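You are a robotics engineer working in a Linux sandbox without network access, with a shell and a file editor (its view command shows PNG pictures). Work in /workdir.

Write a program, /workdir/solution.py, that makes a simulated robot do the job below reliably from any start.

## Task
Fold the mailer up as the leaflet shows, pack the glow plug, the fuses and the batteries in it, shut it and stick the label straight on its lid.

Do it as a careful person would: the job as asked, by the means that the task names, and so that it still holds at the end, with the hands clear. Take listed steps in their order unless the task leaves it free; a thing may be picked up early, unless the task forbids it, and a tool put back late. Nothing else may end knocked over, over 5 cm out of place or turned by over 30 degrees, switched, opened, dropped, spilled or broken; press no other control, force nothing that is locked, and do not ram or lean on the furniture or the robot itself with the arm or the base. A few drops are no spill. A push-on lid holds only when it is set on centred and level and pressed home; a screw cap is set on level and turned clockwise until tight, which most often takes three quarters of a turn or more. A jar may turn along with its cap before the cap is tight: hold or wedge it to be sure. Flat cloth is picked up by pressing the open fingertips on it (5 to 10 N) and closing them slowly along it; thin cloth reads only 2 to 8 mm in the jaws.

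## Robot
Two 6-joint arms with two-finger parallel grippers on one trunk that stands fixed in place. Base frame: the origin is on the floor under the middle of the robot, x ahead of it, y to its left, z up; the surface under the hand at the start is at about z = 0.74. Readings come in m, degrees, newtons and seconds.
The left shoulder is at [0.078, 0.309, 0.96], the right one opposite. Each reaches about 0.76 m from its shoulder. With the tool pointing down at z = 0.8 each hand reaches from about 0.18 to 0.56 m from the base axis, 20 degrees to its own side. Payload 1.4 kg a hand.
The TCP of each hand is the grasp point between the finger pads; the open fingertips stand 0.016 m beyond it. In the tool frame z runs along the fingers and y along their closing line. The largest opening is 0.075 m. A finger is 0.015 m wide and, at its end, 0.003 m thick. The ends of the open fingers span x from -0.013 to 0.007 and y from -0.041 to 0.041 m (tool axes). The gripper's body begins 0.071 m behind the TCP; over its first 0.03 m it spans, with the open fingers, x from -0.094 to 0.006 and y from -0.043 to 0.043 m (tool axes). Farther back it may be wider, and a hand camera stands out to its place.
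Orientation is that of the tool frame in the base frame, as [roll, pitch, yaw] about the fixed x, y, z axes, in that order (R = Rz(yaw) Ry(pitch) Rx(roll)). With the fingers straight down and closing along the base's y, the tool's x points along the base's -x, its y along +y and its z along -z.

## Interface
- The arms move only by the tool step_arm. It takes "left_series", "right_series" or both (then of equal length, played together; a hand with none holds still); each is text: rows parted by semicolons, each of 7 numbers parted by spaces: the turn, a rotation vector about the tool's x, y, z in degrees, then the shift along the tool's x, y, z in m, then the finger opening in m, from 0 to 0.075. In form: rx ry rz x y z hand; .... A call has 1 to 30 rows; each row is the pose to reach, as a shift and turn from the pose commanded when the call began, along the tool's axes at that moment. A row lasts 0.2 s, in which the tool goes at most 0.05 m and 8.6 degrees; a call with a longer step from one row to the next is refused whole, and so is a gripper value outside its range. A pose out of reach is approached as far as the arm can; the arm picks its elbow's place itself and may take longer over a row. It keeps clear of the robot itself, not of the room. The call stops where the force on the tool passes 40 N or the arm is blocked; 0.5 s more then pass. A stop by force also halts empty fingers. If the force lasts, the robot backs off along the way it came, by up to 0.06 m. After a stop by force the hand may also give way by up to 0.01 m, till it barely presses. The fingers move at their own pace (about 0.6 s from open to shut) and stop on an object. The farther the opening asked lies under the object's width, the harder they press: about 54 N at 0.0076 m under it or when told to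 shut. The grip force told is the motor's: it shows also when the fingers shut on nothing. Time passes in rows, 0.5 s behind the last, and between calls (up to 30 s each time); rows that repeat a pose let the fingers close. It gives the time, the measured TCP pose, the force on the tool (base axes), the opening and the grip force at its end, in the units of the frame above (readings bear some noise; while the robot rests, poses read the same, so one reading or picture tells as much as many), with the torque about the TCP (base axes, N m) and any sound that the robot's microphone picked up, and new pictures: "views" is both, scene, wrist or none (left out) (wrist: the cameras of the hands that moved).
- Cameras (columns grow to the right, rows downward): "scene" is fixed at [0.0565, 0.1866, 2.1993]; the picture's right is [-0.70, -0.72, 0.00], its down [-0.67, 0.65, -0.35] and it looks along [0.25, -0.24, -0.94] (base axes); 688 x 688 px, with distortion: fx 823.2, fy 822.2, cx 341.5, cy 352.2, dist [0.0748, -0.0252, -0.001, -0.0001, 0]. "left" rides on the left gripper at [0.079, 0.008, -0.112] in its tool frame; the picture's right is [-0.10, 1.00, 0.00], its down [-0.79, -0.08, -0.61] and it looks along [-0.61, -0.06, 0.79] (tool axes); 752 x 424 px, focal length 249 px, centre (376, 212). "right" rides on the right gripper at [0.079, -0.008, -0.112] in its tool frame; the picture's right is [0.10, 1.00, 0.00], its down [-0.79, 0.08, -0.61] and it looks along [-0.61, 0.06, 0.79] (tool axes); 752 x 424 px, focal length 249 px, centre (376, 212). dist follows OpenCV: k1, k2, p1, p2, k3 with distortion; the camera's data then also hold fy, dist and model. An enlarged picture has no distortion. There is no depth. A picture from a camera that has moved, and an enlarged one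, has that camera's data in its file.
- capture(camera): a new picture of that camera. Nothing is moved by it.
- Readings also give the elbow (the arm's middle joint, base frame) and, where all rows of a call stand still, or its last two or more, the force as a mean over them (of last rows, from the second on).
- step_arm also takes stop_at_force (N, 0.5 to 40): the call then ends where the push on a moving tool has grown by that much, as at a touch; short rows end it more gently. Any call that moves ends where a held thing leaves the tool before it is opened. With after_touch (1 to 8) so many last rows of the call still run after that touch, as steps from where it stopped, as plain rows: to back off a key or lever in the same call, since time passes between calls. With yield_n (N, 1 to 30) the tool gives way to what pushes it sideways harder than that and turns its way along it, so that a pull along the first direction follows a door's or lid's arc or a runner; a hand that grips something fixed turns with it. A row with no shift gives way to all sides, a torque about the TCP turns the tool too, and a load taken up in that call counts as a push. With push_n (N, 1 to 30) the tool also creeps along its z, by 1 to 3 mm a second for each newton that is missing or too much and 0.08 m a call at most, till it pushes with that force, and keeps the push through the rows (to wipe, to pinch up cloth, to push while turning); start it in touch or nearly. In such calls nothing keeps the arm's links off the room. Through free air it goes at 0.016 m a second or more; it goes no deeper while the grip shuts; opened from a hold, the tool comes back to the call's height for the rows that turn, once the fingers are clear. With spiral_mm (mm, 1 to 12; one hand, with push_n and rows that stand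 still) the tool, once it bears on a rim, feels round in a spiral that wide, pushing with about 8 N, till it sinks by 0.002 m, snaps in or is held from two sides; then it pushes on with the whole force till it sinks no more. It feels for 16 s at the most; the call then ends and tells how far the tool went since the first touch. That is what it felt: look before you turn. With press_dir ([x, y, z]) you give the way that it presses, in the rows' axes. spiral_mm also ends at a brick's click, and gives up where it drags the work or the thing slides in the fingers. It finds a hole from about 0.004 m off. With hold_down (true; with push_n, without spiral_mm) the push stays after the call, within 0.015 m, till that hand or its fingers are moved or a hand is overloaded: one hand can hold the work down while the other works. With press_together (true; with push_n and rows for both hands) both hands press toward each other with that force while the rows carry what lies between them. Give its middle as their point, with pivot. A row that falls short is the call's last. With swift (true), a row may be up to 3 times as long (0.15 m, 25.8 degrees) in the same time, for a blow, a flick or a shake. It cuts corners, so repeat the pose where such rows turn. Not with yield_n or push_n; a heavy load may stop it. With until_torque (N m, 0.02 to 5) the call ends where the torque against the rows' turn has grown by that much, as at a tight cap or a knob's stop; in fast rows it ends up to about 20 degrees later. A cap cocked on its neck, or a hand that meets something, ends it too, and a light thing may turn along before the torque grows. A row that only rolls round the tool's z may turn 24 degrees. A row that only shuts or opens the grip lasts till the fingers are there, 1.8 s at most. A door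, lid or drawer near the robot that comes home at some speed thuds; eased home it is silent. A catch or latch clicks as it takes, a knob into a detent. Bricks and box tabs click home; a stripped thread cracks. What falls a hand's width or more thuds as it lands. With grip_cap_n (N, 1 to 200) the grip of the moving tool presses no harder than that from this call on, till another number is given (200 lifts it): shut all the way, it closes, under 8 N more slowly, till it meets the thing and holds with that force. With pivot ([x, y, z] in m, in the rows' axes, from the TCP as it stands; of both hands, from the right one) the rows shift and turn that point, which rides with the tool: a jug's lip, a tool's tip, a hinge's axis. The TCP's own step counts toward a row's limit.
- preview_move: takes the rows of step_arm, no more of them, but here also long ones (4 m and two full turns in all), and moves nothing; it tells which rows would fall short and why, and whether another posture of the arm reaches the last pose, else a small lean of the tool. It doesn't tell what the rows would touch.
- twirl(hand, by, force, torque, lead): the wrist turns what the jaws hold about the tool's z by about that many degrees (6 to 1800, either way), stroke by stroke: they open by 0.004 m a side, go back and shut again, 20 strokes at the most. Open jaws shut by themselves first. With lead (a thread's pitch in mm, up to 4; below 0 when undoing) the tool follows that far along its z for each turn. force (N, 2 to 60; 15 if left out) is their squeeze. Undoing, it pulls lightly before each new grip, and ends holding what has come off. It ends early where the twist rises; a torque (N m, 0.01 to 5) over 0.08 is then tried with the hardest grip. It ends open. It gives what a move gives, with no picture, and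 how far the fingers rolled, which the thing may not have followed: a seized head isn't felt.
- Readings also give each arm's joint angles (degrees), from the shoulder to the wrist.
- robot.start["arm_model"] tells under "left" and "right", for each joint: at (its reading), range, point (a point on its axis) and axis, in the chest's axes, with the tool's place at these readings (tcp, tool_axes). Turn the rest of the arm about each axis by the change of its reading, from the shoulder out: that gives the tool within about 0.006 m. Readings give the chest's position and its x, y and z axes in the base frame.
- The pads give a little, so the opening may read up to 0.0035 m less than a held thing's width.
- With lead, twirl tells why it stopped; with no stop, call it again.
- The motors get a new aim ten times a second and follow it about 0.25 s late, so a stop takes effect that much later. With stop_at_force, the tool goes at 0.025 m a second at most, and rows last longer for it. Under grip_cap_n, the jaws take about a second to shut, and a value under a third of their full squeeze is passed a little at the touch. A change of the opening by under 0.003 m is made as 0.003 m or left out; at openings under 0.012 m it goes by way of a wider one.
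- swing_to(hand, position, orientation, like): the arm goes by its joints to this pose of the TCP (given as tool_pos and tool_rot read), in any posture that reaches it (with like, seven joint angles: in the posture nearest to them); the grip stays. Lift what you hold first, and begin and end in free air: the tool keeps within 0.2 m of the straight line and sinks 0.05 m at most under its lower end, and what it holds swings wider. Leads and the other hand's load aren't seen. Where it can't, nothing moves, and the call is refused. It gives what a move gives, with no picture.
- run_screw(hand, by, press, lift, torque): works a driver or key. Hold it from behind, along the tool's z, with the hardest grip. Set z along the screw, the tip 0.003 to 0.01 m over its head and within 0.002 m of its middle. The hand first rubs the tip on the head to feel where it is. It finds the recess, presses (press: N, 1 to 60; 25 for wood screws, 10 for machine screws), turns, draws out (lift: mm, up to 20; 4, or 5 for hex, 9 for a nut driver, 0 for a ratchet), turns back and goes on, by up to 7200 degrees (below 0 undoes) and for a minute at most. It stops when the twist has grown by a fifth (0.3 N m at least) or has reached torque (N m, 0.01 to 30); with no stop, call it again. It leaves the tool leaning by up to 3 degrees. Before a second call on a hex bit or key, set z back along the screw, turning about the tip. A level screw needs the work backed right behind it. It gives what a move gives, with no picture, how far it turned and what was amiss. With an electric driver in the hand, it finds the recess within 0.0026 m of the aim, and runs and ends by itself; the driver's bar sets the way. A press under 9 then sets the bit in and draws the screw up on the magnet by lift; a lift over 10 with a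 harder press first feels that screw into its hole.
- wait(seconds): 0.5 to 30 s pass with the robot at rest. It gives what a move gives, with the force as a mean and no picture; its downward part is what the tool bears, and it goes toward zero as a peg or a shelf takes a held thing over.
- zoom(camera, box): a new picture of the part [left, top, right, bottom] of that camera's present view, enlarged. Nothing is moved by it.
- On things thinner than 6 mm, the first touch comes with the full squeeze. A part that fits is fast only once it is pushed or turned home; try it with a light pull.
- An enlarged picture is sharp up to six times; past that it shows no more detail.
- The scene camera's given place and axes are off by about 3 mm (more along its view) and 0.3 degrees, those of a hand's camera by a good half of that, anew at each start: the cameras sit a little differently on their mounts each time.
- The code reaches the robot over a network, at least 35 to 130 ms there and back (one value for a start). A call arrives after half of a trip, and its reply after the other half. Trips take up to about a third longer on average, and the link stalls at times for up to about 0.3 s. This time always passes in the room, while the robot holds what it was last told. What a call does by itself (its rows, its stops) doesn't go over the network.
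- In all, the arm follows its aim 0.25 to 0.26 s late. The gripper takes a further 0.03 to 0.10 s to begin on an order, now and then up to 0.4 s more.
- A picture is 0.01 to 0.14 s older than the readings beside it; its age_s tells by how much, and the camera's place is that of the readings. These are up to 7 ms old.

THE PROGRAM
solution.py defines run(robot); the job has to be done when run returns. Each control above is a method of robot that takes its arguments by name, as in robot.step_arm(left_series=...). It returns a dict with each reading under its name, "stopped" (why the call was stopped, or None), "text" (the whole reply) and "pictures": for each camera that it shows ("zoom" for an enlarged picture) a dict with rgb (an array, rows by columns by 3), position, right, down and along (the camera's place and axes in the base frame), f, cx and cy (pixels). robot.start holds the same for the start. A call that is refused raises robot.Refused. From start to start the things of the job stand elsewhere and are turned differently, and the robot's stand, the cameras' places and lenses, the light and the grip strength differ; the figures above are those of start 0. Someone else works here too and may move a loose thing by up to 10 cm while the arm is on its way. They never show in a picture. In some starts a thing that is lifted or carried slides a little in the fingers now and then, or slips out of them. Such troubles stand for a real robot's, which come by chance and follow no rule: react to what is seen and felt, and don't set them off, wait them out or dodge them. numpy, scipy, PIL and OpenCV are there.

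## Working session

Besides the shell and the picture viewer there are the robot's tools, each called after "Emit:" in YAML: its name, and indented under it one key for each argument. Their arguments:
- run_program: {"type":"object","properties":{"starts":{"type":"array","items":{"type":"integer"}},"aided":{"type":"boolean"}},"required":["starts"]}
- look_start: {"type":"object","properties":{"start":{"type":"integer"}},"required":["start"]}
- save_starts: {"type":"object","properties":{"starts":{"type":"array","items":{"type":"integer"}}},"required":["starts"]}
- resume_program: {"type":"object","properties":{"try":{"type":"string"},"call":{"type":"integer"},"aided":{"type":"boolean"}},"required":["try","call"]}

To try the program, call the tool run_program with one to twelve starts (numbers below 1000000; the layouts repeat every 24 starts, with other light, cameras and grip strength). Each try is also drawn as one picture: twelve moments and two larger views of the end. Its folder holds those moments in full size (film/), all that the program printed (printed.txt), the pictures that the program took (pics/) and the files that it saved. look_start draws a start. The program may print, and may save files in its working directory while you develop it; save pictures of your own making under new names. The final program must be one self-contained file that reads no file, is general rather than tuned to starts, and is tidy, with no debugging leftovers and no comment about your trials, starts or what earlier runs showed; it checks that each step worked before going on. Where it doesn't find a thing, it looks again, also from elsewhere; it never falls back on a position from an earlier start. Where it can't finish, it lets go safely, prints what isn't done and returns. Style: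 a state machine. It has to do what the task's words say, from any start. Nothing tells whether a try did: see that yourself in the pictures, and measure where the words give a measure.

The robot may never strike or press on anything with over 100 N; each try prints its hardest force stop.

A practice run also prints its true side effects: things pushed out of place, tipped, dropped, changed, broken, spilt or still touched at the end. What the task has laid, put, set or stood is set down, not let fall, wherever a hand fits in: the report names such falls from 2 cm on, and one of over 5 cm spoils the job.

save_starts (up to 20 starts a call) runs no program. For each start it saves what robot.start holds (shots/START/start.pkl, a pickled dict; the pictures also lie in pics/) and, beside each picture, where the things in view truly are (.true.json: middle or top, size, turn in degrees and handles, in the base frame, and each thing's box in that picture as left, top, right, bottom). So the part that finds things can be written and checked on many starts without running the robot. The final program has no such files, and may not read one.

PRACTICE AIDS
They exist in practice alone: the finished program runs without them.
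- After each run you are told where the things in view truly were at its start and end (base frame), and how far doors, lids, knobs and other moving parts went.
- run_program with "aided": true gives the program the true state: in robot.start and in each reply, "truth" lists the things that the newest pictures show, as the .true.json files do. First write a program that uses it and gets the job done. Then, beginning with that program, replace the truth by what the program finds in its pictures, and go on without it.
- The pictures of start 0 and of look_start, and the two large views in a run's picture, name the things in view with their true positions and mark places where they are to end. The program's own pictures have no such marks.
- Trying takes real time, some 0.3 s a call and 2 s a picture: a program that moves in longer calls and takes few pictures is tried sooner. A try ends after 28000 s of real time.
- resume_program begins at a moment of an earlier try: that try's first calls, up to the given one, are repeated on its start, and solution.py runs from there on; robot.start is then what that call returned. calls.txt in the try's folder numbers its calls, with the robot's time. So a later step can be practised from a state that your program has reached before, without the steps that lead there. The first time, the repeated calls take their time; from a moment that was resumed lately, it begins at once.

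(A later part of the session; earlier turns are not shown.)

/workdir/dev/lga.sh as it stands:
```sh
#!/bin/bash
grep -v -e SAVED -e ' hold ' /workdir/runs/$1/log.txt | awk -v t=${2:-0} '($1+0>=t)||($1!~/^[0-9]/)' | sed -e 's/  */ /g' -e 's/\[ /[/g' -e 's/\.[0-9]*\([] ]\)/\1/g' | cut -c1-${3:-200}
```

```bash
cd /workdir && sed -n 1,290p src/40_skills.py
```

```text
# ---------------------------------------------------------------- where fingers meet the card

CARD = 2 * HALF
WALL = 61       # the height of a double wall
ELASTIC = 16    # a crease bent by less than this springs back all the way
WALLS = ('front', 'back')
SIDES = {1: 'right', -1: 'left'}
KEPT = 0.55     # the share of a deep bend that stays


def on_edge(panel, angles, x, R, overlap):
    """Shut fingers that bear on a panel's free edge from outside and reach past it by the overlap."""
    F, away = panel_frames(angles)[panel], AWAY[panel]
    edge = away * (OUTLINE[panel] @ away[:2]).max() + abs(np.cross(away, UP)) * x
    along, normal = F[:3, :3] @ away, F[:3, 2]
    inward = -R[:, 1] * np.sign(R[:, 1] @ away)
    face = unit(np.cross(np.cross(away, UP), inward))
    face = unit(face * -np.sign(face @ R[:, 2]) + 0.17 * inward)
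    tip = apply(F, edge - UP * HALF) - overlap * (face if face @ normal > 0 else along)
    return pose(tip - 3 * inward, R)


def on_face(panel, angles, spot, R):
    """Shut fingers that bear on a panel's outer face, with their tips behind a spot on it."""
    F = panel_frames(angles)[panel]
    points = SHUT_FINGERS @ R.T @ F[:3, :3] + [*spot, 0]
    depth = points[outside(OUTLINE[panel], points) < 0, 2].max() + HALF
    return pose(apply(F, [*spot, -depth]), R)


class Bend:
    """The way of a hand that bends a crease.

    place(angles) gives the hand's pose. panel is the one that it pushes: across, and inward to its crease.
    give tells how far other creases yield meanwhile.
    """

    def __init__(self, angles, crease, panel, place, push, inward=0.0, give=None):
        self.rest, self.crease, self.panel, self.place = dict(angles), crease, panel, place
        self.push, self.inward, self.give = push, inward, give or {}
        self.start = angles[crease]
        self.shift, self.outward, self.easing = np.zeros(3), 0.0, (45, 75)

    def load(self, angle):
        return np.clip((angle - self.start) / ELASTIC, 0, 1)

    def angles(self, angle):
        given = {name: self.rest[name] + give * self.load(angle) for name, give in self.give.items()}
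        return {**self.rest, **given, self.crease: angle}

    def pose(self, angle):
        return shifted(self.place(self.angles(angle)), self.shift)

    def opening(self, angle):
        return 0

    def directions(self, angle):
        """Along the pushed panel, away from its crease, and across it."""
        F = panel_frames(self.angles(angle))[self.panel]
        return F[:3, :3] @ AWAY[self.panel], F[:3, 2]

    def aside(self, angle):
        """The level direction in which the fingers come off the card."""
        along, across = self.directions(angle)
        upright_crease = self.panel.endswith(('ear', 'wing'))
        return unit(-across * [1, 1, 0]) if upright_crease else AWAY[self.panel]

    def force(self, angle):
        along, across = self.directions(angle)
        return across * self.push * self.load(angle) + along * (self.outward - np.interp(angle, self.easing, [self.inward, 0]))

    def left_at(self, angle):
        """The angle that the crease keeps after it was bent to this one."""
        return max(self.start, KEPT * angle - np.interp(angle, [20, 130], [8, 0]))


def room_under(panel, angles, R):
    """How far fingers can reach past a panel's edge before they meet the table."""
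    return max(0, on_edge(panel, angles, 0, R, 0)[2, 3] - standing(R, 0, 0)[2, 3])


def edge_bend(angles, crease, panel, x, R, overlap, push, inward, give=None):
    """A bend by a free edge, with as much of the overlap as there is room for."""
    overlap = min(overlap, room_under(panel, angles, R) / -R[2, 2])
    return Bend(angles, crease, panel, lambda bent: on_edge(panel, bent, x, R, overlap), push, inward, give)


def leaning(forward, outward, sign):
    """With the lid away from the robot: a hand that leans back from the lid, and out to the side of that sign."""
    return attitude(-90, (-90, forward), (90 - 90 * sign, outward))


def ear_bend(angles, ear):
    sign = AWAY[ear][0]

    def place(bent):
        angle = bent[ear]
        if 'front' in ear:
            R = leaning(np.interp(angle, [0, 150], [5, 25]), np.interp(angle, [0, 150], [20, 10]), sign)
            return on_face(ear, bent, (sign * 128, -84), R)
        R = leaning(np.interp(angle, [15, 85, 150], [0, 38, 45]), np.interp(angle, [70, 150], [45, 12]), sign)
        return on_face(ear, bent, (sign * 125, 80), R)

    return Bend(angles, ear, ear, place, 1.8)


def wing_bend(angles, wing):
    sign = AWAY[wing][0]

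    def place(bent):
        angle = bent[wing]
        bent['lid'] += 3 * cos(angle) * min(1, (angle - angles[wing]) / ELASTIC)
        return on_face(wing, bent, (sign * 116, 174), leaning(np.interp(angle, [15, 85, 155], [0, 35, 48]), 50, sign))

    return Bend(angles, wing, wing, place, 1.0)


def on_wall(sign):
    return standing(leaning(28, 35, sign), sign * 89, -12, WALL)


def on_front(angles, camera, x, lean):
    """Fingers astride the front wall."""
    R = attitude(camera, (camera, lean), (-90, 90 - min(angles['front'], 90)))
    return pose(apply(panel_frames(angles)['front'], [x * cos(camera), -88, 0]), R)


def on_corner(angles, sign, lean, opening, panel='flap'):
    """Fingers astride the flap's crease, with the front one on the flap or the back one on the lid."""
    R = attitude(90 - 90 * sign, (90 - 90 * sign, 15), (-90, lean))
    way = 1 if panel == 'flap' else -1
    spot = apply(panel_frames(angles)[panel], (sign * 15, 224.3 + 30 * way, -HALF))
    return pose(spot + R[:, 1] * np.sign(R[1, 1]) * way * opening / 2 - R[:, 2] * 1.5, R)


def on_ears(angles, sign, reach=35):
    """Open fingers whose slanting edges lie across the ears at one side, this far out: their pose and opening."""
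    frames, side = panel_frames(angles), SIDES[sign]
    x, y = sign * (90 + reach), np.interp(reach, [28, 52.5], [111, 97])
    front, back = apply(frames[side + ' front ear'], (x, -y, 0)), apply(frames[side + ' back ear'], (x, y, 0))
    R = attitude(90 + 90 * sign, (90 - 90 * sign, 50))
    return pose((front + back) / 2 + R @ [14, 0, 8], R), back[1] - front[1] - 9


class Roll(Bend):
    """Raises a side wall and rolls its inner wall down: first with shut fingers, then between the two.

    Its angle is the outer wall's up to 90, and goes on with the turn of the inner wall.
    """

    def __init__(self, angles, side):
        super().__init__(angles, side + ' outer', side + ' inner', None, 1.7, 1.0)
        self.top, self.sign = side + ' top', AWAY[self.panel][0]
        self.creases = self.crease, self.top, self.panel
        self.room = min(12, (room_under(self.panel, angles, leaning(28, 37, self.sign)) - 4) / cos(40))

    def angles(self, angle):
        turned = max(self.rest[self.top] + self.rest[self.panel] + 15 * self.load(angle), angle - 90)
        top = min(turned * 0.65, 85)
        return {**self.rest, self.crease: min(angle, 90), self.top: top, self.panel: turned - top}

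    def grasp(self, angle):
        """The hand's pose and opening."""
        lean = np.interp(angle, [90, 180, 240], [30, 13, -7])
        R = leaning(31, lean, self.sign)
        outward = R[:, 1] * np.sign(R[0, 1]) * self.sign
        upper = on_edge(self.panel, self.angles(angle), 0, R, np.interp(angle, [45, 90], [self.room, 12]))
        upper = shifted(upper, -outward * np.interp(angle, [150, 225], [0, 3]))
        wall = 93.2 + HALF + np.interp(angle, [135, 190, 245], [30, 16, 4])
        opening = 72 if angle < 135 else np.clip((wall - self.sign * upper[0, 3]) / cos(lean), 14, 72)
        return shifted(upper, outward * opening / 2), opening

    def pose(self, angle):
        return self.grasp(angle)[0]

    def opening(self, angle):
        return self.grasp(angle)[1]

    def force(self, angle):
        wall = -AWAY[self.panel] * np.interp(angle, [200, 270], [0, 2])
        return super().force(angle) * np.interp(angle, [120, 160, 225, 260], [1, 2, 2, 0]) + wall


# ---------------------------------------------------------------- skills

HOLD = 24       # the force with which a hand holds the mailer down


class Worker:
    """The movements that the job is made of. Poses are given in the mailer's frame."""

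    def __init__(self, robot):
        self.rig = Rig(robot)
        self.left, self.right = self.rig.arms['left'], self.rig.arms['right']
        self.mailer = Tracker(self.rig)
        self.angles = self.mailer.angles

    def at(self, T):
        return self.mailer.M @ T

    def way(self, v):
        return self.mailer.M[:3, :3] @ v

    def where(self, arm):
        return inv(self.mailer.M) @ arm.true_pose()

    @staticmethod
    def up(arm, height):
        """The path on which a hand eases off and rises to a height."""
        path = Path(arm).by(NO_FORCE, rows=1 + int(np.linalg.norm(arm.force) > 8))
        rise = height - path.pose[2, 3]
        return path.by(UP * rise) if rise > 3 else path

    def clearance(self, poses):
        """How near a hand in these poses comes to the mailer or to the robot's own shelf."""
        X = np.vstack([apply(T, HAND_POINTS) for T in poses])
        shelf = np.maximum(X[:, 0] - 150, X[:, 2] - 170).min()
        return min(shelf, card_distance(self.angles, apply(inv(self.mailer.M), X)))

    def route(self, arm, T, height=80):
        """A path that rises to a height and goes on to a pose of the base frame, by a detour where it must."""
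        start = self.up(arm, height).pose
        enough = min(22, self.clearance([start, T]) - 3)
        detours = [np.zeros(3), UP * 70, self.way([0, -110, 0]), np.array([-70, 0, 30]), np.array([-110, 0, 90])]
        ways = [(shifted(start, a), shifted(T, b)) for a in detours for b in detours]
        paths = []
        for A, B in sorted(ways, key=lambda w: gap(start, w[0])[0] + gap(*w)[0] + gap(w[1], T)[0]):
            path = self.up(arm, height).grip(0)
            first = len(path.rows) - 1
            if arm.posture(A) is not None and arm.posture(B) is not None:
                for step in (A, B, T):
                    if max(gap(path.pose, step)) > 1:
                        path.swing(step)
                paths.append((self.clearance([arm.forward(row[0]) for row in path.rows[first:]]), path))
                if paths[-1][0] >= enough:
                    break
        if not paths:
            raise Trouble('the %s hand cannot reach its place' % arm.name)
        return max(paths, key=lambda entry: entry[0])[1]

    def park(self, arm):
        """The path to a place at the hand's own side, from which its camera overlooks the table."""
        return self.route(arm, pose([290, 290 * arm.side, 190], attitude(130 * arm.side, (150 * arm.side, 12))))

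    def look(self):
        """Checks the mailer's place and creases with the hands' cameras, and seeks it if it is elsewhere."""
        pictures = [self.rig.picture(name) for name in HANDS]
        if self.mailer.observe(*pictures):
            return
        known = self.mailer.x[Tracker.PLACE].copy()
        for picture in pictures + [self.rig.picture('scene')]:
            self.mailer.place(*self.mailer.search(picture, known, 120, 60), 8, 3)
            if self.mailer.observe(*pictures):
                return
        self.mailer.place(*known)
        raise Trouble('the mailer is not to be seen')

    def approach(self, height, *goals):
        """Takes hands to this height above their places and looks; again if the mailer has been moved."""
        for _ in range(3):
            before = self.mailer.M
            self.rig.play(*[self.route(arm, self.at(shifted(T, UP * max(0, height - T[2, 3])))) for arm, T in goals])
            self.look()
            if max(gap(before, self.mailer.M)) < 15:
                return
        raise Trouble('the mailer does not lie still')

    def hold(self, arm, T, force, against=NO_FORCE):
        """A hand comes down on the card and presses."""
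        T = self.at(T)
        against = self.way(against)
        self.rig.play(Path(arm).grip(0).to(shifted(T, UP * 10), rows=3).to(T, -UP * 3).to(T, (against - UP * force) / 2))
        REP('hold0', arm)
        excess = np.clip(arm.felt[2] - force / 2, -4, 10)
        self.rig.play(Path(arm).to(T, against - UP * (force - excess), rows=2))
        REP('hold1', arm)

    def pinch(self, arm, T):
        """Takes the front wall between the fingers."""
        self.rig.play(Path(arm).grip(30).to(self.at(shifted(T, -T[:3, 2] * 45)), rows=2).to(self.at(T), step=15))
        self.rig.settle(arm, self.at(T), 2.5)
        self.rig.play(Path(arm).grip(0).dwell(3), grip_cap_n=30)
        REP('pinched', arm)
        if arm.width < 1:
            raise Trouble('the front wall was missed')

    def unpinch(self, arm):
        path = Path(arm).to(arm.true_pose(), rows=2).grip(30).dwell(3)
```

```bash
cd /workdir && sed -n 290,530p src/40_skills.py; cat src/60_job.py
```

```text
        path = Path(arm).to(arm.true_pose(), rows=2).grip(30).dwell(3)
        self.rig.play(path.by(-path.pose[:3, 2] * 55), grip_cap_n=200)

    def clamp(self, arm, sign):
        """Draws the ears at one side together, which stands the front and the back wall upright."""
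        bias = 0
        for _ in range(5):
            walls = np.array([self.angles[name] for name in WALLS])
            reach = next((r for r in range(35, 45) if on_ears(self.angles, sign, r)[1] < 75), 45)
            path = Path(arm)
            for t in np.r_[0, 0, np.linspace(0, 1, 9)]:
                T, opening = on_ears({**self.angles, **dict(zip(WALLS, walls + t * (94 - walls)))}, sign, reach)
                above = not path.rows
                path.grip(min(opening, 75)).to(self.at(shifted(T, [0, bias, 10 * above])), -UP * min(14, 1.5 * len(path.rows)), rows=1 + 2 * above)
            self.rig.play(path.dwell())
            REP('clamped', arm)
            self.mailer.expect({name: 88 for name in WALLS}, UNSURE)
            self.look()
            front, back = (self.angles[name] for name in WALLS)
            if min(front, back) > 85:
                return
            bias += np.clip(0.25 * (front - back), -2.5, 2.5)
            self.rig.play(self.up(arm, 80))
            self.mailer.expect({name: min(self.angles[name], 76) for name in WALLS}, 6)
            self.look()
        raise Trouble('the front and the back wall do not come upright')

    def withdraw(self, height, *arms):
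        self.rig.play(*[self.up(arm, height) for arm in arms])
        self.look()

    def touch(self, arm, bend, holder, held):
        """One hand holds the mailer down, and the other comes against the card where the bend begins."""
        touch, aside = bend.pose(bend.start), bend.aside(bend.start)
        beside = shifted(touch, aside * 12)
        above = shifted(beside, -touch[:3, 2] * 55)
        if holder is None:
            self.approach(80, (arm, above))
        elif held is None:
            self.approach(90, (holder, on_ears(self.angles, -bend.sign)[0]), (arm, above))
            self.clamp(holder, -bend.sign)
        else:
            self.approach(80, (holder, held), (arm, above))
            self.hold(holder, held, min(HOLD, 10 * bend.push + bend.inward), aside * min(6, 2 + bend.inward))
        raised = touch[2, 3] - standing(touch[:3, :3], 0, 0)[2, 3]
        down = -UP * np.interp(raised, [0, 3], [3.5 if bend.inward > 3 else 1, 0])
        path = Path(arm).grip(bend.opening(bend.start)).to(self.at(above)).to(self.at(blend(above, beside, 0.75))).to(self.at(beside), down, rows=2)
        self.rig.play(path.to(self.at(touch), down - self.way(aside) * bend.inward, rows=3).dwell())
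        error = self.where(arm)[:3, 3] - touch[:3, 3]
        LOG('touch', bend.crease, error, 'F', self.mailer.M[:3, :3].T @ arm.felt)
        if bend.inward > 3:
            bend.shift = np.clip(error, -6, 6)

    def follow(self, arm, bend, start, goal):
        path = Path(arm)
        for angle in np.linspace(start, goal, int((goal - start) / 11) + 2)[1:]:
            path.grip(bend.opening(angle)).to(self.at(bend.pose(angle)), self.way(bend.force(angle)), 10 if bend.inward > 3 else 30)
        return path

    def stroke(self, arm, bend, goal):
        """Bends a crease towards the goal, harder while the fingers lag behind, and tells the angle reached."""
        angles = np.arange(bend.start, goal + 30)
        places = np.array([bend.pose(angle)[:3, 3] for angle in angles])
        marks = [bend.start] + [mark for mark in (60, 100, 125) if bend.start + 20 < mark < goal - 12] + [goal] * 4
        for start, mark in zip(marks, marks[1:]):
            self.rig.play(self.follow(arm, bend, start, mark))
            here = self.where(arm)[:3, 3]
            misses = np.linalg.norm(places - here, axis=1)
            reached = angles[misses.argmin()]
            REP('   stroke %.0f/%.0f off %.0f push %.1f out %.1f' % (reached, mark, misses.min(), bend.push, bend.outward), arm)
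            if misses.min() > 20 or reached > goal - 2 - bend.inward / 2:
                break
            along, across = bend.directions(reached)
            bend.push += np.clip(0.2 * (bend.pose(mark)[:3, 3] - here) @ across, -1, 2)
            if reached > 50:
                bend.outward += np.clip(0.2 * (places[misses.argmin()] - here) @ along, -1, 1.5)
        return reached

    def release(self, arm, bend, angle):
        """The fingers go back with the card until it stays, and get clear of it."""
        path, rest = Path(arm), bend.left_at(angle)
        for step in np.linspace(angle, rest, int((angle - rest) / 15) + 2)[1:]:
            path.to(self.at(shifted(bend.pose(step), bend.aside(step) * 12 * (bend.inward > 3))))
        self.mailer.expect({bend.crease: rest}, UNSURE)
        self.mailer.expect({name: self.angles[name] + max(0, give - ELASTIC) for name, give in bend.give.items()}, 6)
        self.rig.play(path.by(self.way(bend.aside(rest)) * 12).by(-path.pose[:3, 2] * 55))

    def fold(self, arm, bend, goal, holder, held):
        """Bends a crease past the angle at which it is to stay, lets it set, and looks at it."""
        self.touch(arm, bend, holder, held)
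        reached = self.stroke(arm, bend, goal)
        if goal > 60:
            self.rig.wait(3)
            REP('   dwell', arm)
        self.release(arm, bend, reached)
        self.withdraw(90, *filter(None, (arm, holder)))

    def roll(self, arm, roll, holder, held):
        """Raises a side and rolls it in. Tells whether the double wall came shut."""
        self.touch(arm, roll, holder, held)
        self.rig.play(self.follow(arm, roll, roll.start, 250))
        REP('rolled', arm)
        shut = any(self.squeeze(arm, roll.sign) for _ in range(3))
        if shut:
            self.rig.play(Path(arm).to(arm.true_pose(), -UP * 5).dwell().by(-UP * 2, force=-UP * 21, rows=4).dwell(), grip_cap_n=9)
            REP('slid', arm)
        self.rig.play(Path(arm).to(arm.true_pose(), rows=2).grip(arm.width + 22).dwell(2))
        self.rig.play(self.up(arm, 80 if shut else 110), grip_cap_n=200)
        REP('up', arm)
        self.mailer.expect(dict(zip(roll.creases, (90, 85, 95) if shut else (50, 50, 50))), 4 if shut else UNSURE)
        self.withdraw(80, holder)
        return shut

    def squeeze(self, arm, sign):
        """Shuts a double wall. The hand rocks outward meanwhile, which lifts the tabs over the base."""
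        here = arm.true_pose()[:3, 3]
        inward, outward, upright = (pose(here, self.way(leaning(31, lean, sign))) for lean in (-7, 4, 0))
        self.rig.play(Path(arm).to(inward).grip(0).dwell(2).to(outward, rows=3).dwell().to(upright).dwell(), grip_cap_n=25)
        REP('squeezed', arm)
        if arm.width < 11:
            return True
        self.rig.play(Path(arm).grip(arm.width + 7).to(inward))
        return False

    def seat(self, arm, sign, y):
        """Presses a double wall down by its top, which drives its tabs home."""
        T = standing(leaning(28, 0, sign), sign * 88.5, y, WALL + 1)
        self.hold(arm, T, 18)
        self.rig.play(Path(arm).dwell(3))
        self.withdraw(85, arm)

    def crease_flap(self, arm, holder, sign):
        """Takes the flap between the fingers, turns it over and draws the lid forward by it."""
        def grasp(lid, flap):
            F = panel_frames({**self.angles, 'lid': lid, 'flap': flap})['flap']
            R = attitude(90 - 90 * sign, (90 - 90 * sign, 20), (-90, self.angles['back'] + lid + flap - 90))
            return pose(apply(F, (sign * 25, 236, 0)), R)

        def through(stages):
            path = Path(arm)
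            for a, b in zip(stages, stages[1:]):
                for t in np.linspace(0, 1, int(max(abs(np.subtract(a, b))) / 12) + 2)[1:]:
                    lid, flap, pull = np.add(a, t * np.subtract(b, a))
                    path.to(self.at(grasp(lid, flap)), self.way([0, -cos(lid), -sin(lid)]) * pull)
            return path

        T = grasp(self.angles['lid'], self.angles['flap'])
        self.approach(80, (arm, shifted(T, -T[:3, 2] * 55)), (holder, on_wall(-sign)))
        self.hold(holder, on_wall(-sign), 20)
        lid, flap = self.angles['lid'], self.angles['flap']
        T = grasp(lid, flap)
        self.rig.play(Path(arm).grip(35).to(self.at(shifted(T, -T[:3, 2] * 52)), rows=2).to(self.at(T), step=15))
        self.rig.settle(arm, self.at(T), 2.5)
        self.rig.play(Path(arm).grip(0).dwell(3), grip_cap_n=30)
        REP('gripped', arm)
        self.rig.play(through([(lid, flap, 0), (-3, 105, 0)]).dwell(2))
        REP('turned', arm)
        self.rig.wait(2)
        self.rig.play(through([(-3, 105, 0), (20, 75, 1.2), (50, 52, 1.5)]).dwell(4))
        REP('drawn', arm)
        path = through([(50, 52, 1.5), (26, 56, 0)]).grip(35).dwell(3)
        self.rig.play(path.by(-path.pose[:3, 2] * 55).by(UP * 50), grip_cap_n=200)
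        self.mailer.expect({'flap': 57, 'lid': 24}, UNSURE)
        self.look()

    def tuck(self, arm, sign):
        """Brings the lid down by its front corner, so that the flap goes in behind the front wall."""
        def through(path, stages, panel='flap'):
            for a, b in zip(stages, stages[1:]):
                for t in np.linspace(0, 1, 4)[1:]:
                    lid, flap, lean, opening, on_flap, on_lid = np.add(a, t * np.subtract(b, a))
                    angles = {**self.angles, 'lid': lid, 'flap': flap}
                    frames = panel_frames(angles)
                    force = frames['flap'][:3, 2] * on_flap + frames['lid'][:3, 2] * on_lid
                    path.grip(opening).to(self.at(on_corner(angles, sign, lean, opening, panel)), self.way(force))
            return path

        self.approach(0, (arm, shifted(on_corner(self.angles, sign, 5, 45), UP * 30)))
        lid, flap = self.angles['lid'], self.angles['flap']
        T = on_corner(self.angles, sign, 5, 45)
        self.rig.play(Path(arm).grip(45).to(self.at(shifted(T, UP * 20)), rows=3).to(self.at(T), -UP * 1.5, rows=2))
        REP('landed', arm)
        stages = [(lid, flap, 5, 45, 1.5, 0), (max(lid, 33), 80, 10, 45, 4, 0), (42, 105, 22, 45, 5, 1), (48, 120, 30, 27, 2, 1.5)]
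        DEV.trace = (3, 3); DEV.cam = arm.name
        self.rig.play(through(Path(arm), stages).dwell(3))
        stages = [stages[-1], (60, 120, 35, 27, 0, 2), (73, 118, 38, 27, 0, 2)]
        DEV.trace = (3, 3); DEV.cam = arm.name
        self.rig.play(through(Path(arm), stages))
        stages = [(73, 118, 38, 27, 0, 2), (75, 100, 34, 58, 0, 3), (85, 93, 28, 58, 0, 6), (91, 90, 25, 58, 0, 14)]
        DEV.trace = (3, 3); DEV.cam = arm.name
        self.rig.play(through(Path(arm), stages, 'lid').dwell(3))
        self.rig.play(self.up(arm, 140))
        self.mailer.expect({'lid': 88, 'flap': 90}, UNSURE)
        self.look()

    def carry_plan(self, goal):
        """The hand, and its grip on the front wall, that can take the mailer farthest towards the goal."""
        plans = []
        for arm in self.rig.arms.values():
            for camera in (0, 180):
                R = attitude(camera, (camera, 15), (-90, 90 - min(self.angles['front'], 90)))
                T = pose(apply(panel_frames(self.angles)['front'], [18 * cos(camera), -85, 0]), R)
                reached = [arm.posture(blend(self.mailer.M, goal, t) @ shifted(T, UP * z)) is not None
                           for t, z in [(0, 60)] + [(t, 0) for t in np.linspace(0, 1, 10)]]
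                share = ((reached + [False]).index(False) - 2) / 9
                plans.append((share - 1e-4 * np.linalg.norm(self.at(T)[:3, 3] - arm.points[0]), share, arm, T))
        return max(plans, key=lambda plan: plan[0])[1:]

    def carry(self, goal):
        """Pinches the front wall and slides the mailer towards a goal."""
        share, arm, T = self.carry_plan(goal)
        if share <= 0:
            raise Trouble('the front wall is out of reach')
        other = self.left if arm is self.right else self.right
        self.rig.play(self.park(other))
        self.approach(90, (arm, T))
        self.rig.play(Path(arm).grip(30).to(self.at(shifted(T, -T[:3, 2] * 45)), rows=2).to(self.at(T), step=15))
        self.rig.settle(arm, self.at(T), 2.5)
        self.rig.play(Path(arm).grip(0).dwell(3), grip_cap_n=20)
        REP('pinched', arm)
        if arm.width < 1:
            raise Trouble('the front wall was missed')
        T, start, path = self.where(arm), self.mailer.M, Path(arm)
        for t in np.linspace(0, share, 12)[1:]:
            path.to(blend(start, goal, t) @ T)
        self.rig.play(path.dwell())
        M = arm.true_pose() @ inv(T)
        self.mailer.place(*M[:2, 3], bearing(M[:3, 0]))
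        REP('carried', arm)
        path = Path(arm).grip(30).dwell(3)
        self.rig.play(path.by(-path.pose[:3, 2] * 70), grip_cap_n=200)
        self.mailer.expect({'front': self.angles['front']}, 4)
        self.look()


# ---------------------------------------------------------------- the job

LIFTED = 6      # from this angle on, fingers get under a panel's edge
UPRIGHT = 66    # a wall or an ear that stays at this angle is folded


class Job(Worker):
    """The state machine. Each state does one thing, looks at the result and names the next state."""

    def survey(self):
        pictures = {name: Picture(data, name) for name, data in self.rig.robot.start['pictures'].items()}
        self.mailer.place(450, 0, 0)
        self.mailer.place(*self.mailer.search(pictures['scene'], (450, 0, 0), 200, 180), 6, 3)
        self.mailer.observe(pictures['scene'])
        self.mailer.observe(pictures['left'], pictures['right'])
        for arm in self.rig.arms.values():
            self.rig.swing_to(arm, pose([330, 250 * arm.side, 170], attitude(150 * arm.side)))
        return 'loosen_ends'

    def sideways(self):
        """With the lid to one side: the hand at the front wall, the one at the lid, their place and their camera."""
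        if self.mailer.M[0, 0] < 0:
            return self.left, self.right, 35, 0
        return self.right, self.left, -35, 180

    def loosen_ends(self):
        """Bends the flap and the front wall a little, so that fingers get under them."""
        at_front, at_lid, x, camera = self.sideways()
        if self.angles['flap'] < LIFTED:
            bend = edge_bend(self.angles, 'flap', 'flap', x, attitude(camera, (90, 1)), 0, 6, 14)
            self.fold(at_lid, bend, 42, at_front, standing(attitude(camera, (-90, 28)), x, 165, CARD))
        elif self.angles['front'] < LIFTED:
            bend = edge_bend(self.angles, 'front', 'front', x, attitude(camera, (-90, 1)), 0, 6.5, 14)
            self.fold(at_front, bend, 40, at_lid, standing(attitude(camera, (90, 35)), x, 35, CARD))
        else:
            return 'raise_walls'
        return 'loosen_ends'

    def raise_walls(self):
        at_front, at_lid, x, camera = self.sideways()
        if self.angles['back'] < 60:
            bend = edge_bend(self.angles, 'back', 'flap', 1.5 * x, attitude(camera, (90, 35)), 22, 1.3, 0.7, {'lid': 12, 'flap': 4})
            self.fold(at_lid, bend, 131, at_front, standing(attitude(camera, (-90, 50)), 0, -46, CARD))
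        elif self.angles['front'] < UPRIGHT:
            bend = edge_bend(self.angles, 'front', 'front', x, attitude(camera, (-90, 45)), 16, 5, 2)
            self.fold(at_front, bend, 142, at_lid, standing(attitude(camera, (90, 10)), x, 13, CARD))
        else:
            return 'turn_round'
        return 'raise_walls'

    def turn_round(self):
        """Turns the lid away from the robot."""
        goal = flat_pose(400, 0, -90)
        distance, angle = gap(self.mailer.M, goal)
        if distance < 25 and angle < 8:
            return 'fold_ears'
        self.carry(goal)
        return 'turn_round'

    def hands(self, sign):
        """With the lid away from the robot: the hand on the side of this sign, and the other one."""
        return (self.right, self.left) if sign > 0 else (self.left, self.right)

    def set_back(self):
        """Bends the back wall on until it stays upright."""
        if self.angles['back'] > UPRIGHT:
            return 'fold_ears'
        sign = 1 if self.mailer.M[1, 3] < 30 else -1
        arm, holder = self.hands(sign)
        self.fold(arm, hook_bend(self.angles, sign), 141, holder, standing(leaning(10, 25, -sign), -sign * 172, 0, CARD))
        return 'set_back'

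    @staticmethod
    def on_base(sign):
        return standing(leaning(32, 12, sign), sign * 35, -2, CARD)

    def fold_ears(self):
        for ear in ('right back ear', 'right front ear', 'left back ear', 'left front ear'):
            if self.angles[ear] < UPRIGHT:
                sign = AWAY[ear][0]
                arm, holder = self.hands(sign)
                self.fold(arm, ear_bend(self.angles, ear), 150, holder, self.on_base(-sign))
                return 'fold_ears'
        return 'roll_sides'

    def roll_sides(self):
        for side, sign in (('right', 1), ('left', -1)):
            outer, top, inner = (side + part for part in (' outer', ' top', ' inner'))
            if self.angles[outer] + self.angles[top] + self.angles[inner] > 255:
                continue
            arm, holder = self.hands(sign)
            if room_under(inner, self.angles, leaning(0, 0, sign)) < 9:
                bend = edge_bend(self.angles, outer, inner, 0, leaning(0, 1, sign), 0, 2.5, 13, {top: 36, inner: 16})
                bend.easing = (2, 30)
                self.fold(arm, bend, 17, holder, self.on_base(-sign))
            else:
                self.roll(arm, Roll(self.angles, side), holder, self.on_base(-sign))
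            return 'roll_sides'
        return 'done'
```

```bash
cd /workdir && cat dev/over.py dev/x3.py dev/mk.py dev/lgb.sh dev/sheet.py
```

```text
# ======== DEV OVERLAY
import os, io, time, pickle, base64, zlib, traceback
np.set_printoptions(precision=1, suppress=True, linewidth=200)
DEV = type('D', (), {})()
DEV.log = None; DEV.n = 0; DEV.t = 0; DEV.truth = {}; DEV.live = {}; DEV.k = 0; DEV.worker = None; DEV.trace = 0; DEV.pics = True; DEV.more = 0; DEV.keys = set(); DEV.keyed = 0
def LOG(*a):
    if DEV.log is None: DEV.log = open('log.txt', 'w')
    print('%5.1f' % DEV.t, *[('%.1f' % x if isinstance(x, (float, np.floating)) else x) for x in a], file=DEV.log, flush=True)
def start_number():
    import re
    return int(re.findall(r'start(\d+)', os.getcwd())[-1])
def variant(): return start_number() // 24
def short(n): return ''.join(w[0].upper() if w in ('left', 'right') else w[:2] for w in n.split()).replace('frea', 'F').replace('baea', 'B')
TN = {'front': 'front wall', 'back': 'back wall', 'lid': 'lid', 'flap': 'tuck flap'}
for _s in ('left ', 'right '):
    TN.update({_s + 'front ear': _s + 'front ear', _s + 'back ear': _s + 'back ear', _s + 'outer': _s + 'outer wall', _s + 'top': _s + 'wall top', _s + 'inner': _s + 'inner wall', _s + 'wing': _s + 'lid wing'})
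def true_angles(): return {n: DEV.live['mailer ' + TN[n]]['now'] for n in PANELS[1:] if 'mailer ' + TN[n] in DEV.live}
def fmt(a, lim=1.9): return ' '.join('%s=%.0f' % (short(n), v) for n, v in a.items() if abs(v) > lim)
def true_place():
    m = DEV.live.get('mailer')
    return '' if m is None else '@%.0f,%.0f,%.0f t%.0f' % (m['centre'][0] * 1000, m['centre'][1] * 1000, m['yaw'], m['tilt'])
class Proxy:
    def __init__(s, r): s.r = r; s.start = r.start; s.note(r.start)
    def note(s, x):
        DEV.t = x.get('t', DEV.t)
        if x.get('truth') is not None:
            DEV.live = {t['name']: t for t in x['truth']}; DEV.truth.update(DEV.live)
    def __getattr__(s, n):
        def f(**k):
            x = getattr(s.r, n)(**k); DEV.n += 1; s.note(x)
            if x.get('stopped'): LOG('STOPPED', x['stopped'])
            new = set(x) - DEV.keys; DEV.keys |= new
            DEV.keyed = 1
            for line in x.get('text', '').split('\n'):
                if any(w in line.lower() for w in ('sound', 'heard', 'click', 'thud', 'microph')): LOG('TEXT', line[:200])
            return x
        return f
def hull(opening):
    P = [finger_points(opening)[::7]]; w = 46 + opening * .32
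    P.append([(x, y, z) for x in np.linspace(-95, 5, 9) for y in np.linspace(-w, w, 8) for z in (-87, -106)])
    P.append([(-45 + 30 * cos(a), 30 * sin(a), z) for a in range(0, 360, 30) for z in range(-110, -240, -15)])
    P.append([(x, y, z) for x in range(0, 101, 14) for y in (-22, 0, 22) for z in (-124, -150)])
    return np.vstack(P)
def card_gap(X, angles):
    best = (999, '')
    for n, F in panel_frames(angles).items():
        Y = apply(inv(F), X); d = np.hypot(np.maximum(outside(OUTLINE[n], Y), 0), Y[:, 2]).min() - HALF
        best = min(best, (d, n))
    return best
def REP(tag, *arms):
    w = DEV.worker; o = []
    for a in arms:
        o += [a.name[0], w.where(a)[:3, 3], 'aim', (inv(w.mailer.M) @ a.forward(a.aim))[:3, 3], 'F', w.mailer.M[:3, :3].T @ a.felt] + (['w', a.width] if a.width > 1 else [])
    LOG(tag, *o, '|', fmt(true_angles()), true_place())
def TRUE(arm):
    w = DEV.worker; k = w.mailer; p = w.rig.picture(arm.name); A = {**k.angles, **true_angles()}
    C = inv(k.M) @ k.camera(p); mount = inv(arm.forward(arm.angles)) @ p.pose @ pose(k.x[k.MOUNTS[arm.name]])
    g = EdgeFit([View(p, C)], np.diag([8, 8, 8, 3, 3, 3]) ** 2, A, {}, np.zeros(6), [30, 20, 12, 8, 5, 3, 3])
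    LOG('      true', (g.views[0].nudged(g.x) @ inv(mount))[:3, 3], g.x[3:6], g.matched, g.missed, fmt(true_angles()))
def SNAP(r=170, p=None):
    w = DEV.worker
    if not DEV.pics: return
    pic = DEV.scene; p = w.mailer.M[:3, 3] + UP * 40 if p is None else p
    u = pic.pixels(p, pic.pose); r = r * pic.focal[0] / np.linalg.norm(p - pic.pose[:3, 3])
    w.rig.robot.zoom(camera='scene', box=[int(max(0, u[0] - r)), int(max(0, u[1] - r)), int(min(688, u[0] + r)), int(min(688, u[1] + r))])
_observe = Tracker.observe
def observe(self, *pictures):
    if not getattr(DEV, 'dry', 0):
        os.makedirs('obs', exist_ok=True); b = io.BytesIO()
        Pk(b).dump((self, [({k: getattr(p, k) for k in ('camera', 'focal', 'centre', 'distortion', 'pose')}, cv2.imencode('.png', p.rgb)[1]) for p in pictures], DEV.live))
        open('obs/%03d.pkl' % (DEV.k + 1), 'wb').write(b.getvalue())
    before = self.x[24:].copy(); A = dict(self.angles); t0 = time.time(); ok = _observe(self, *pictures); f = self.last_fit; DEV.k += 1
    for p in pictures:
        if p.camera == 'scene': DEV.scene = Picture.__new__(Picture); DEV.scene.__dict__ = {k: getattr(p, k) for k in ('pose', 'focal', 'centre', 'distortion')}
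    T = true_angles(); d = self.x[24:] - before
    LOG('  see%d' % DEV.k, ''.join(p.camera[0] for p in pictures), 'ok' if ok else 'FAIL', '%d/%d' % (f.matched, f.missed), 'd%.0f,%.0f,%.0f' % tuple(d), *([f.x[:f.n], time.time() - t0] if DEV.more else []),
        *['%s=%.0f(%s)' % (short(n), f.angles[n], '%.0f' % T[n] if n in T else '') for n in A if abs(f.angles[n] - A[n]) > 2 or abs(f.angles[n] - T.get(n, f.angles[n])) > 3])
    os.makedirs('fit', exist_ok=True); cv2.imwrite('fit/%03d.jpg' % DEV.k, drawfit(pictures, f))
    return ok
def drawfit(pictures, f):
    I = [p.rgb[..., ::-1].copy() for p in pictures]
    for u, g, s, h, n in zip(*f.marks): cv2.circle(I[n], tuple(np.round(u).astype(int).tolist()), 1, ((0, 255, 0) if s else (255, 200, 0)) if g else ((128, 128, 128) if h else (0, 0, 255) if s else (255, 0, 255)), -1)
    return np.hstack([cv2.resize(i, (i.shape[1] * I[0].shape[0] // i.shape[0], I[0].shape[0])) for i in I])
Tracker.observe = observe
_play = Rig.play
def play(self, *paths, **options):
    from scipy.spatial import cKDTree
    w = DEV.worker; n = max(len(p.rows) for p in paths); worst = [(999, 0), (999, 0, ''), (999, 0)]
    for p in paths: p.dwell(n - len(p.rows))
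    for i in range(n):
        H = {a.name: apply(a.forward(a.aim), hull(a.opening)) for a in self.arms.values()}
        for p in paths:
            H[p.arm.name] = X = apply(p.arm.forward(p.rows[i][0]), hull(p.rows[i][2]))
            body = X[hull(p.rows[i][2])[:, 2] < -45]; d, name = card_gap(apply(inv(w.mailer.M), body), w.mailer.angles)
            worst[1] = min(worst[1], (d, i, p.arm.name[0] + ':' + name), (body[:, 2].min(), i, 'table'))
            low = X[X[:, 2] < 190]
            if len(low): worst[2] = min(worst[2], (low[:, 0].min(), i))
        H = {a.name: apply(a.command, hull(a.opening)) for a in self.arms.values()}
        for p in paths:
            q, f = p.rows[i][:2]; H[p.arm.name] = apply(p.arm.forward(q - p.arm.offset + (SERVO_GIVE + GEAR_GIVE) * p.arm.torques(q, f)), hull(p.rows[i][2]))
        worst[0] = min(worst[0], (cKDTree(H['left']).query(H['right'])[0].min(), i))
    if worst[0][0] < 30: LOG('   !hands %.0f row %d/%d' % (*worst[0], n))
    if worst[1][0] < 4: LOG('   !card %.0f row %d %s' % worst[1], n)
    if worst[2][0] < 175: LOG('   !shelf %.0f row %d' % worst[2])
    if not DEV.trace: return _play(self, *paths, **options)
    first, step = DEV.trace; DEV.trace = 0; first = first % n
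    cuts = sorted({0, n, *range(first, n, step)})
    for a, b in zip(cuts, cuts[1:]):
        part = []
        for p in paths:
            q = Path(p.arm); q.rows = p.rows[a:b]; part.append(q)
        _play(self, *part, **options); REP('    r%d' % b, *[p.arm for p in paths])
        if getattr(DEV, 'cam', 0): TRUE(self.arms[DEV.cam])
Rig.play = play
class Pk(pickle.Pickler):
    def persistent_id(s, o):
        if isinstance(o, type) and globals().get(o.__name__) is o and o.__name__ != 'Rotation': return ('c', o.__name__)
        if isinstance(o, Proxy): return ('robot',)
        if type(o).__name__ == 'EdgeFit': return ('none',)
class Un(pickle.Unpickler):
    def persistent_load(s, p): return globals()[p[1]] if p[0] == 'c' else DEV.robot if p[0] == 'robot' else None
def SAVE(name):
    b = io.BytesIO(); Pk(b).dump((name, DEV.worker, DEV.n, DEV.k, DEV.scene.__dict__, DEV.truth))
    open('state_%d_%d_%s.pkl' % (start_number(), round(DEV.t * 10), name), 'wb').write(b.getvalue()); LOG('== SAVED', name, 'call', DEV.n)
STATES = {}
def begin(robot, make):
    """returns (worker, name of the saved state or None)"""
    DEV.robot = Proxy(robot)
    if DEV.t > 0.5:
        key = min((k for k in STATES if k[0] == start_number()), key=lambda k: abs(k[1] - DEV.t * 10))
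        name, DEV.worker, DEV.n, DEV.k, sc, tr = Un(io.BytesIO(zlib.decompress(base64.b64decode(STATES[key])))).load()
        DEV.scene = Picture.__new__(Picture); DEV.scene.__dict__ = sc; DEV.truth = {**tr, **DEV.truth}; LOG('resumed', key, name)
        for k, v in make(DEV.robot).__dict__.items() if 'arm_model' in robot.start else (): DEV.worker.__dict__.setdefault(k, v)
        DEV.worker.rig.__dict__.setdefault('clicks', 0)
        return DEV.worker, name
    DEV.worker = make(DEV.robot)
    return DEV.worker, None
def run(robot):
    try: experiment(robot)
    except Exception: LOG('TRACE', [(f.name, f.lineno) for f in traceback.extract_tb(__import__('sys').exc_info()[2])], traceback.format_exc().strip().split('\n')[-1]); print(traceback.format_exc()[-120:])
def drive(w,state,stop=(),limit=40,cheat=False):
    n=0;last=None;same=0
    while state not in stop and n<limit:
        t=DEV.n;new=getattr(w,state)()
        if DEV.n>t:
            n+=1;same=same+1 if state==last else 0;last=state
            if cheat and not getattr(DEV,'dry',0): w.angles.update(true_angles())
            LOG('--',state,'|',fmt(w.angles));SNAP();SAVE('%s%d'%(new,same))
            if same>DEV.same: break
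        state=new
DEV.same=3
def experiment(robot):
    w,name=begin(robot,Job);DEV.more=0
    drive(w,name.rstrip('0123456789') if name else 'survey',('done',),cheat=True)
# usage: mk.py exp.py [run:statename ...]   builds solution.py from src + overlay + exp, embedding saved states
import sys,glob,zlib,base64,os
s=''.join(open(f).read() for f in sorted(glob.glob('/workdir/src/*.py')))
if len(sys.argv)>1:
    s+=open('/workdir/dev/over.py').read()+open('/workdir/dev/'+sys.argv[1]).read()
    for a in sys.argv[2:]:
        r,n=a.split(':')
        for f in sorted(glob.glob('/workdir/runs/%s_*/state_*_%s.pkl'%(r.zfill(3),n))):
            _,st,t,_=os.path.basename(f).split('_',3);d=os.path.dirname(f)
            s+='STATES[(%s,%s)]=%r\n'%(st,t,base64.b64encode(zlib.compress(open(f,'rb').read())))
            print(os.path.basename(d),os.path.basename(f),[l.strip() for l in open(d+'/log.txt') if 'SAVED '+n+' ' in l and abs(float(l.split()[0])*10-int(t))<1])
open('/workdir/solution.py','w').write(s);compile(s,'solution.py','exec')
#!/bin/bash
/workdir/dev/lga.sh "$1*" ${2:-0} ${3:-230} | sed -E -e 's/ (RF|RB|LF|LB|Rou|Lou|Rto|Lto|Rin|Lin)=[89][0-9](\([0-9]*\))?//g'
import sys,glob,os
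from PIL import Image,ImageDraw
# usage: sheet.py run pattern cols width [indices...]
run=sys.argv[1]
if run=='last': run=sorted(glob.glob('/workdir/runs/*'),key=lambda p:int(os.path.basename(p).split('_')[0]))[-1]
else: run=glob.glob('/workdir/runs/%s_*'%run.zfill(3))[0]
f=sorted(glob.glob(run+'/'+sys.argv[2]));f=[x for x in f if x.endswith(('png','jpg')) and not os.path.basename(x).startswith('000')]
if len(sys.argv)>5: f=eval('f[%s]'%sys.argv[5]) if ':' in sys.argv[5] else [f[int(i)] for i in sys.argv[5:]]
cols=int(sys.argv[3]);w=int(sys.argv[4]);ims=[Image.open(x).convert('RGB') for x in f]
ims=[i.resize((w,int(i.size[1]*w/i.size[0])),Image.LANCZOS) for i in ims]
rows=[ims[i:i+cols] for i in range(0,len(ims),cols)];H=[max(i.size[1] for i in r) for r in rows]
o=Image.new('RGB',(cols*w,sum(H)));k=0
for j,r in enumerate(rows):
    for i,im in enumerate(r):
        ImageDraw.Draw(im).text((3,3),os.path.basename(f[k])[:-4],fill='yellow');k+=1;o.paste(im,(i*w,sum(H[:j])))
o.save('/workdir/dev/a.png');print(run,len(f))
```

Emit:
resume_program:
  try: "042_start44"
  call: 300
  aided: true

```text
start 44: the program ran to its end; ended at 470 s after 8 calls; force stops 0; side effects: order mailer flap is still touched; order mailer left roll is still touched; picture: runs/043_start44/film.png
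truly, at the start (base frame, m): mailer middle [0.43, 0.029, 0.741], turned 169.0 degrees; glow plug middle [0.342, 0.237, 0.749], turned 74.0 degrees; mailer inside top [0.43, 0.025, 0.743], turned 169.0 degrees; fuses middle [0.62, 0.158, 0.748], turned -116.0 degrees; batteries middle [0.474, 0.239, 0.748], turned -46.0 degrees; label middle [0.425, -0.518, 0.815], turned -54.0 degrees; mailer right lid wing middle [0.297, -0.119, 0.741], turned to 0.0 degrees (shut 90.0, open 0.0); mailer right back ear middle [0.302, -0.032, 0.741], turned to 0.0 degrees (shut 90.0, open 0.0); mailer lid middle [0.398, -0.138, 0.741], turned to -0.0 degrees (shut 90.0, open 0.0); mailer back wall middle [0.414, -0.056, 0.741], turned to -0.0 degrees (shut 90.0, open 0.0); mailer tuck flap middle [0.383, -0.217, 0.741], turned to -0.0 degrees (shut 90.0, open 0.0); mailer right front ear middle [0.333, 0.133, 0.741], turned to -0.0 degrees (shut 90.0, open 0.0); mailer right outer wall middle [0.31, 0.052, 0.741], turned to -0.0 degrees (shut 90.0, open 0.0); mailer right wall top middle [0.278, 0.058, 0.741], turned to -0.0 degrees (shut 90.0, open 0.0); mailer right inner wall middle [0.247, 0.064, 0.741], turned to -0.0 degrees (shut 90.0, open 0.0); mailer left lid wing middle [0.5, -0.158, 0.741], turned to 0.0 degrees (shut 90.0, open 0.0)
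truly, at the end (base frame, m): mailer middle [0.429, 0.003, 0.741], turned -93.0 degrees; glow plug middle [0.342, 0.237, 0.749], turned 74.0 degrees; mailer inside top [0.433, 0.003, 0.743], turned -93.0 degrees; fuses middle [0.621, 0.165, 0.748], turned -124.0 degrees; batteries middle [0.473, 0.24, 0.748], turned -48.0 degrees; label middle [0.425, -0.518, 0.815], turned -54.0 degrees; mailer left wall top middle [0.433, 0.092, 0.799], turned to 93.5 degrees (shut 90.0, open 0.0); mailer tuck flap middle [0.487, 0.0, 0.934], turned to 13.0 degrees (shut 90.0, open 0.0); mailer left front ear middle [0.402, 0.095, 0.769], turned to 90.1 degrees (shut 90.0, open 0.0); mailer left outer wall middle [0.434, 0.096, 0.771], turned to 90.5 degrees (shut 90.0, open 0.0); mailer left inner wall middle [0.433, 0.089, 0.77], turned to 85.8 degrees (shut 90.0, open 0.0); mailer left back ear middle [0.465, 0.091, 0.769], turned to 90.1 degrees (shut 90.0, open 0.0); mailer left lid wing middle [0.472, 0.081, 0.856], turned to 96.1 degrees (shut 90.0, open 0.0); mailer lid middle [0.489, 0.0, 0.854], turned to -2.1 degrees (shut 90.0, open 0.0); mailer right lid wing middle [0.463, -0.078, 0.856], turned to 98.8 degrees (shut 90.0, open 0.0); mailer front wall middle [0.372, 0.006, 0.77], turned to 89.7 degrees (shut 90.0, open 0.0)
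truly, parts that move: mailer right lid wing turns from 90 (shut) to 0 (open) degrees: 0 at the start, 0 to 172 on the way, 98.8 at the end; mailer right back ear turns from 90 (shut) to 0 (open) degrees: 0 at the start, 0 to 89.5 on the way, 89.5 at the end; mailer lid turns from 90 (shut) to 0 (open) degrees: -0 at the start, -7.5 to 3.1 on the way, -2.1 at the end; mailer back wall turns from 90 (shut) to 0 (open) degrees: -0 at the start, -0 to 89.4 on the way, 89.2 at the end; mailer tuck flap turns from 90 (shut) to 0 (open) degrees: -0 at the start, -0 to 14.5 on the way, 13 at the end; mailer right front ear turns from 90 (shut) to 0 (open) degrees: -0 at the start, -0 to 89.5 on the way, 89.5 at the end; mailer right outer wall turns from 90 (shut) to 0 (open) degrees: -0 at the start, -0 to 89.5 on the way, 89.5 at the end; mailer right wall top turns from 90 (shut) to 0 (open) degrees: -0 at the start, -0 to 92.8 on the way, 92.8 at the end
Trouble('the %s hand cannot reach its place' % self.arm.name)
<run_path>.Trouble: the right hand cannot reach its place
```

```bash
cd /workdir && dev/lgb.sh 043; python3 dev/sheet.py 043 'film/*' 4 380 -4:
```

```text
458 resumed (44, 4586) wingL
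461 see48 lr ok 524/20 d3,2,1 Rwi=96(99) Lwi=98(96)
463 hold0 l [-90 -18 62] aim [-89 -12 65] F [-5 -2 16] | fr=90 fl=13 Rwi=99 Lwi=96 @429,3,-93 t0
464 hold1 l [-89 -17 62] aim [-89 -12 65] F [-3 -2 18] | fr=90 ba=89 fl=13 Lwi=96 @429,3,-93 t0
467 !card -1 row 0 r:flap 3
469 gripped r [24 61 180] aim [25 60 180] F [1 -0 2] w 2 | fr=90 li=-2 fl=13 Rwi=99 Lwi=96 @429,3,-93 t0
469 TRACE [('run', 1504), ('experiment', 1519), ('crease_flap', 1185), ('through', 1173), ('to', 261)] <run_path>.Trouble: the right hand cannot reach its place
/workdir/runs/043_start44 4
```

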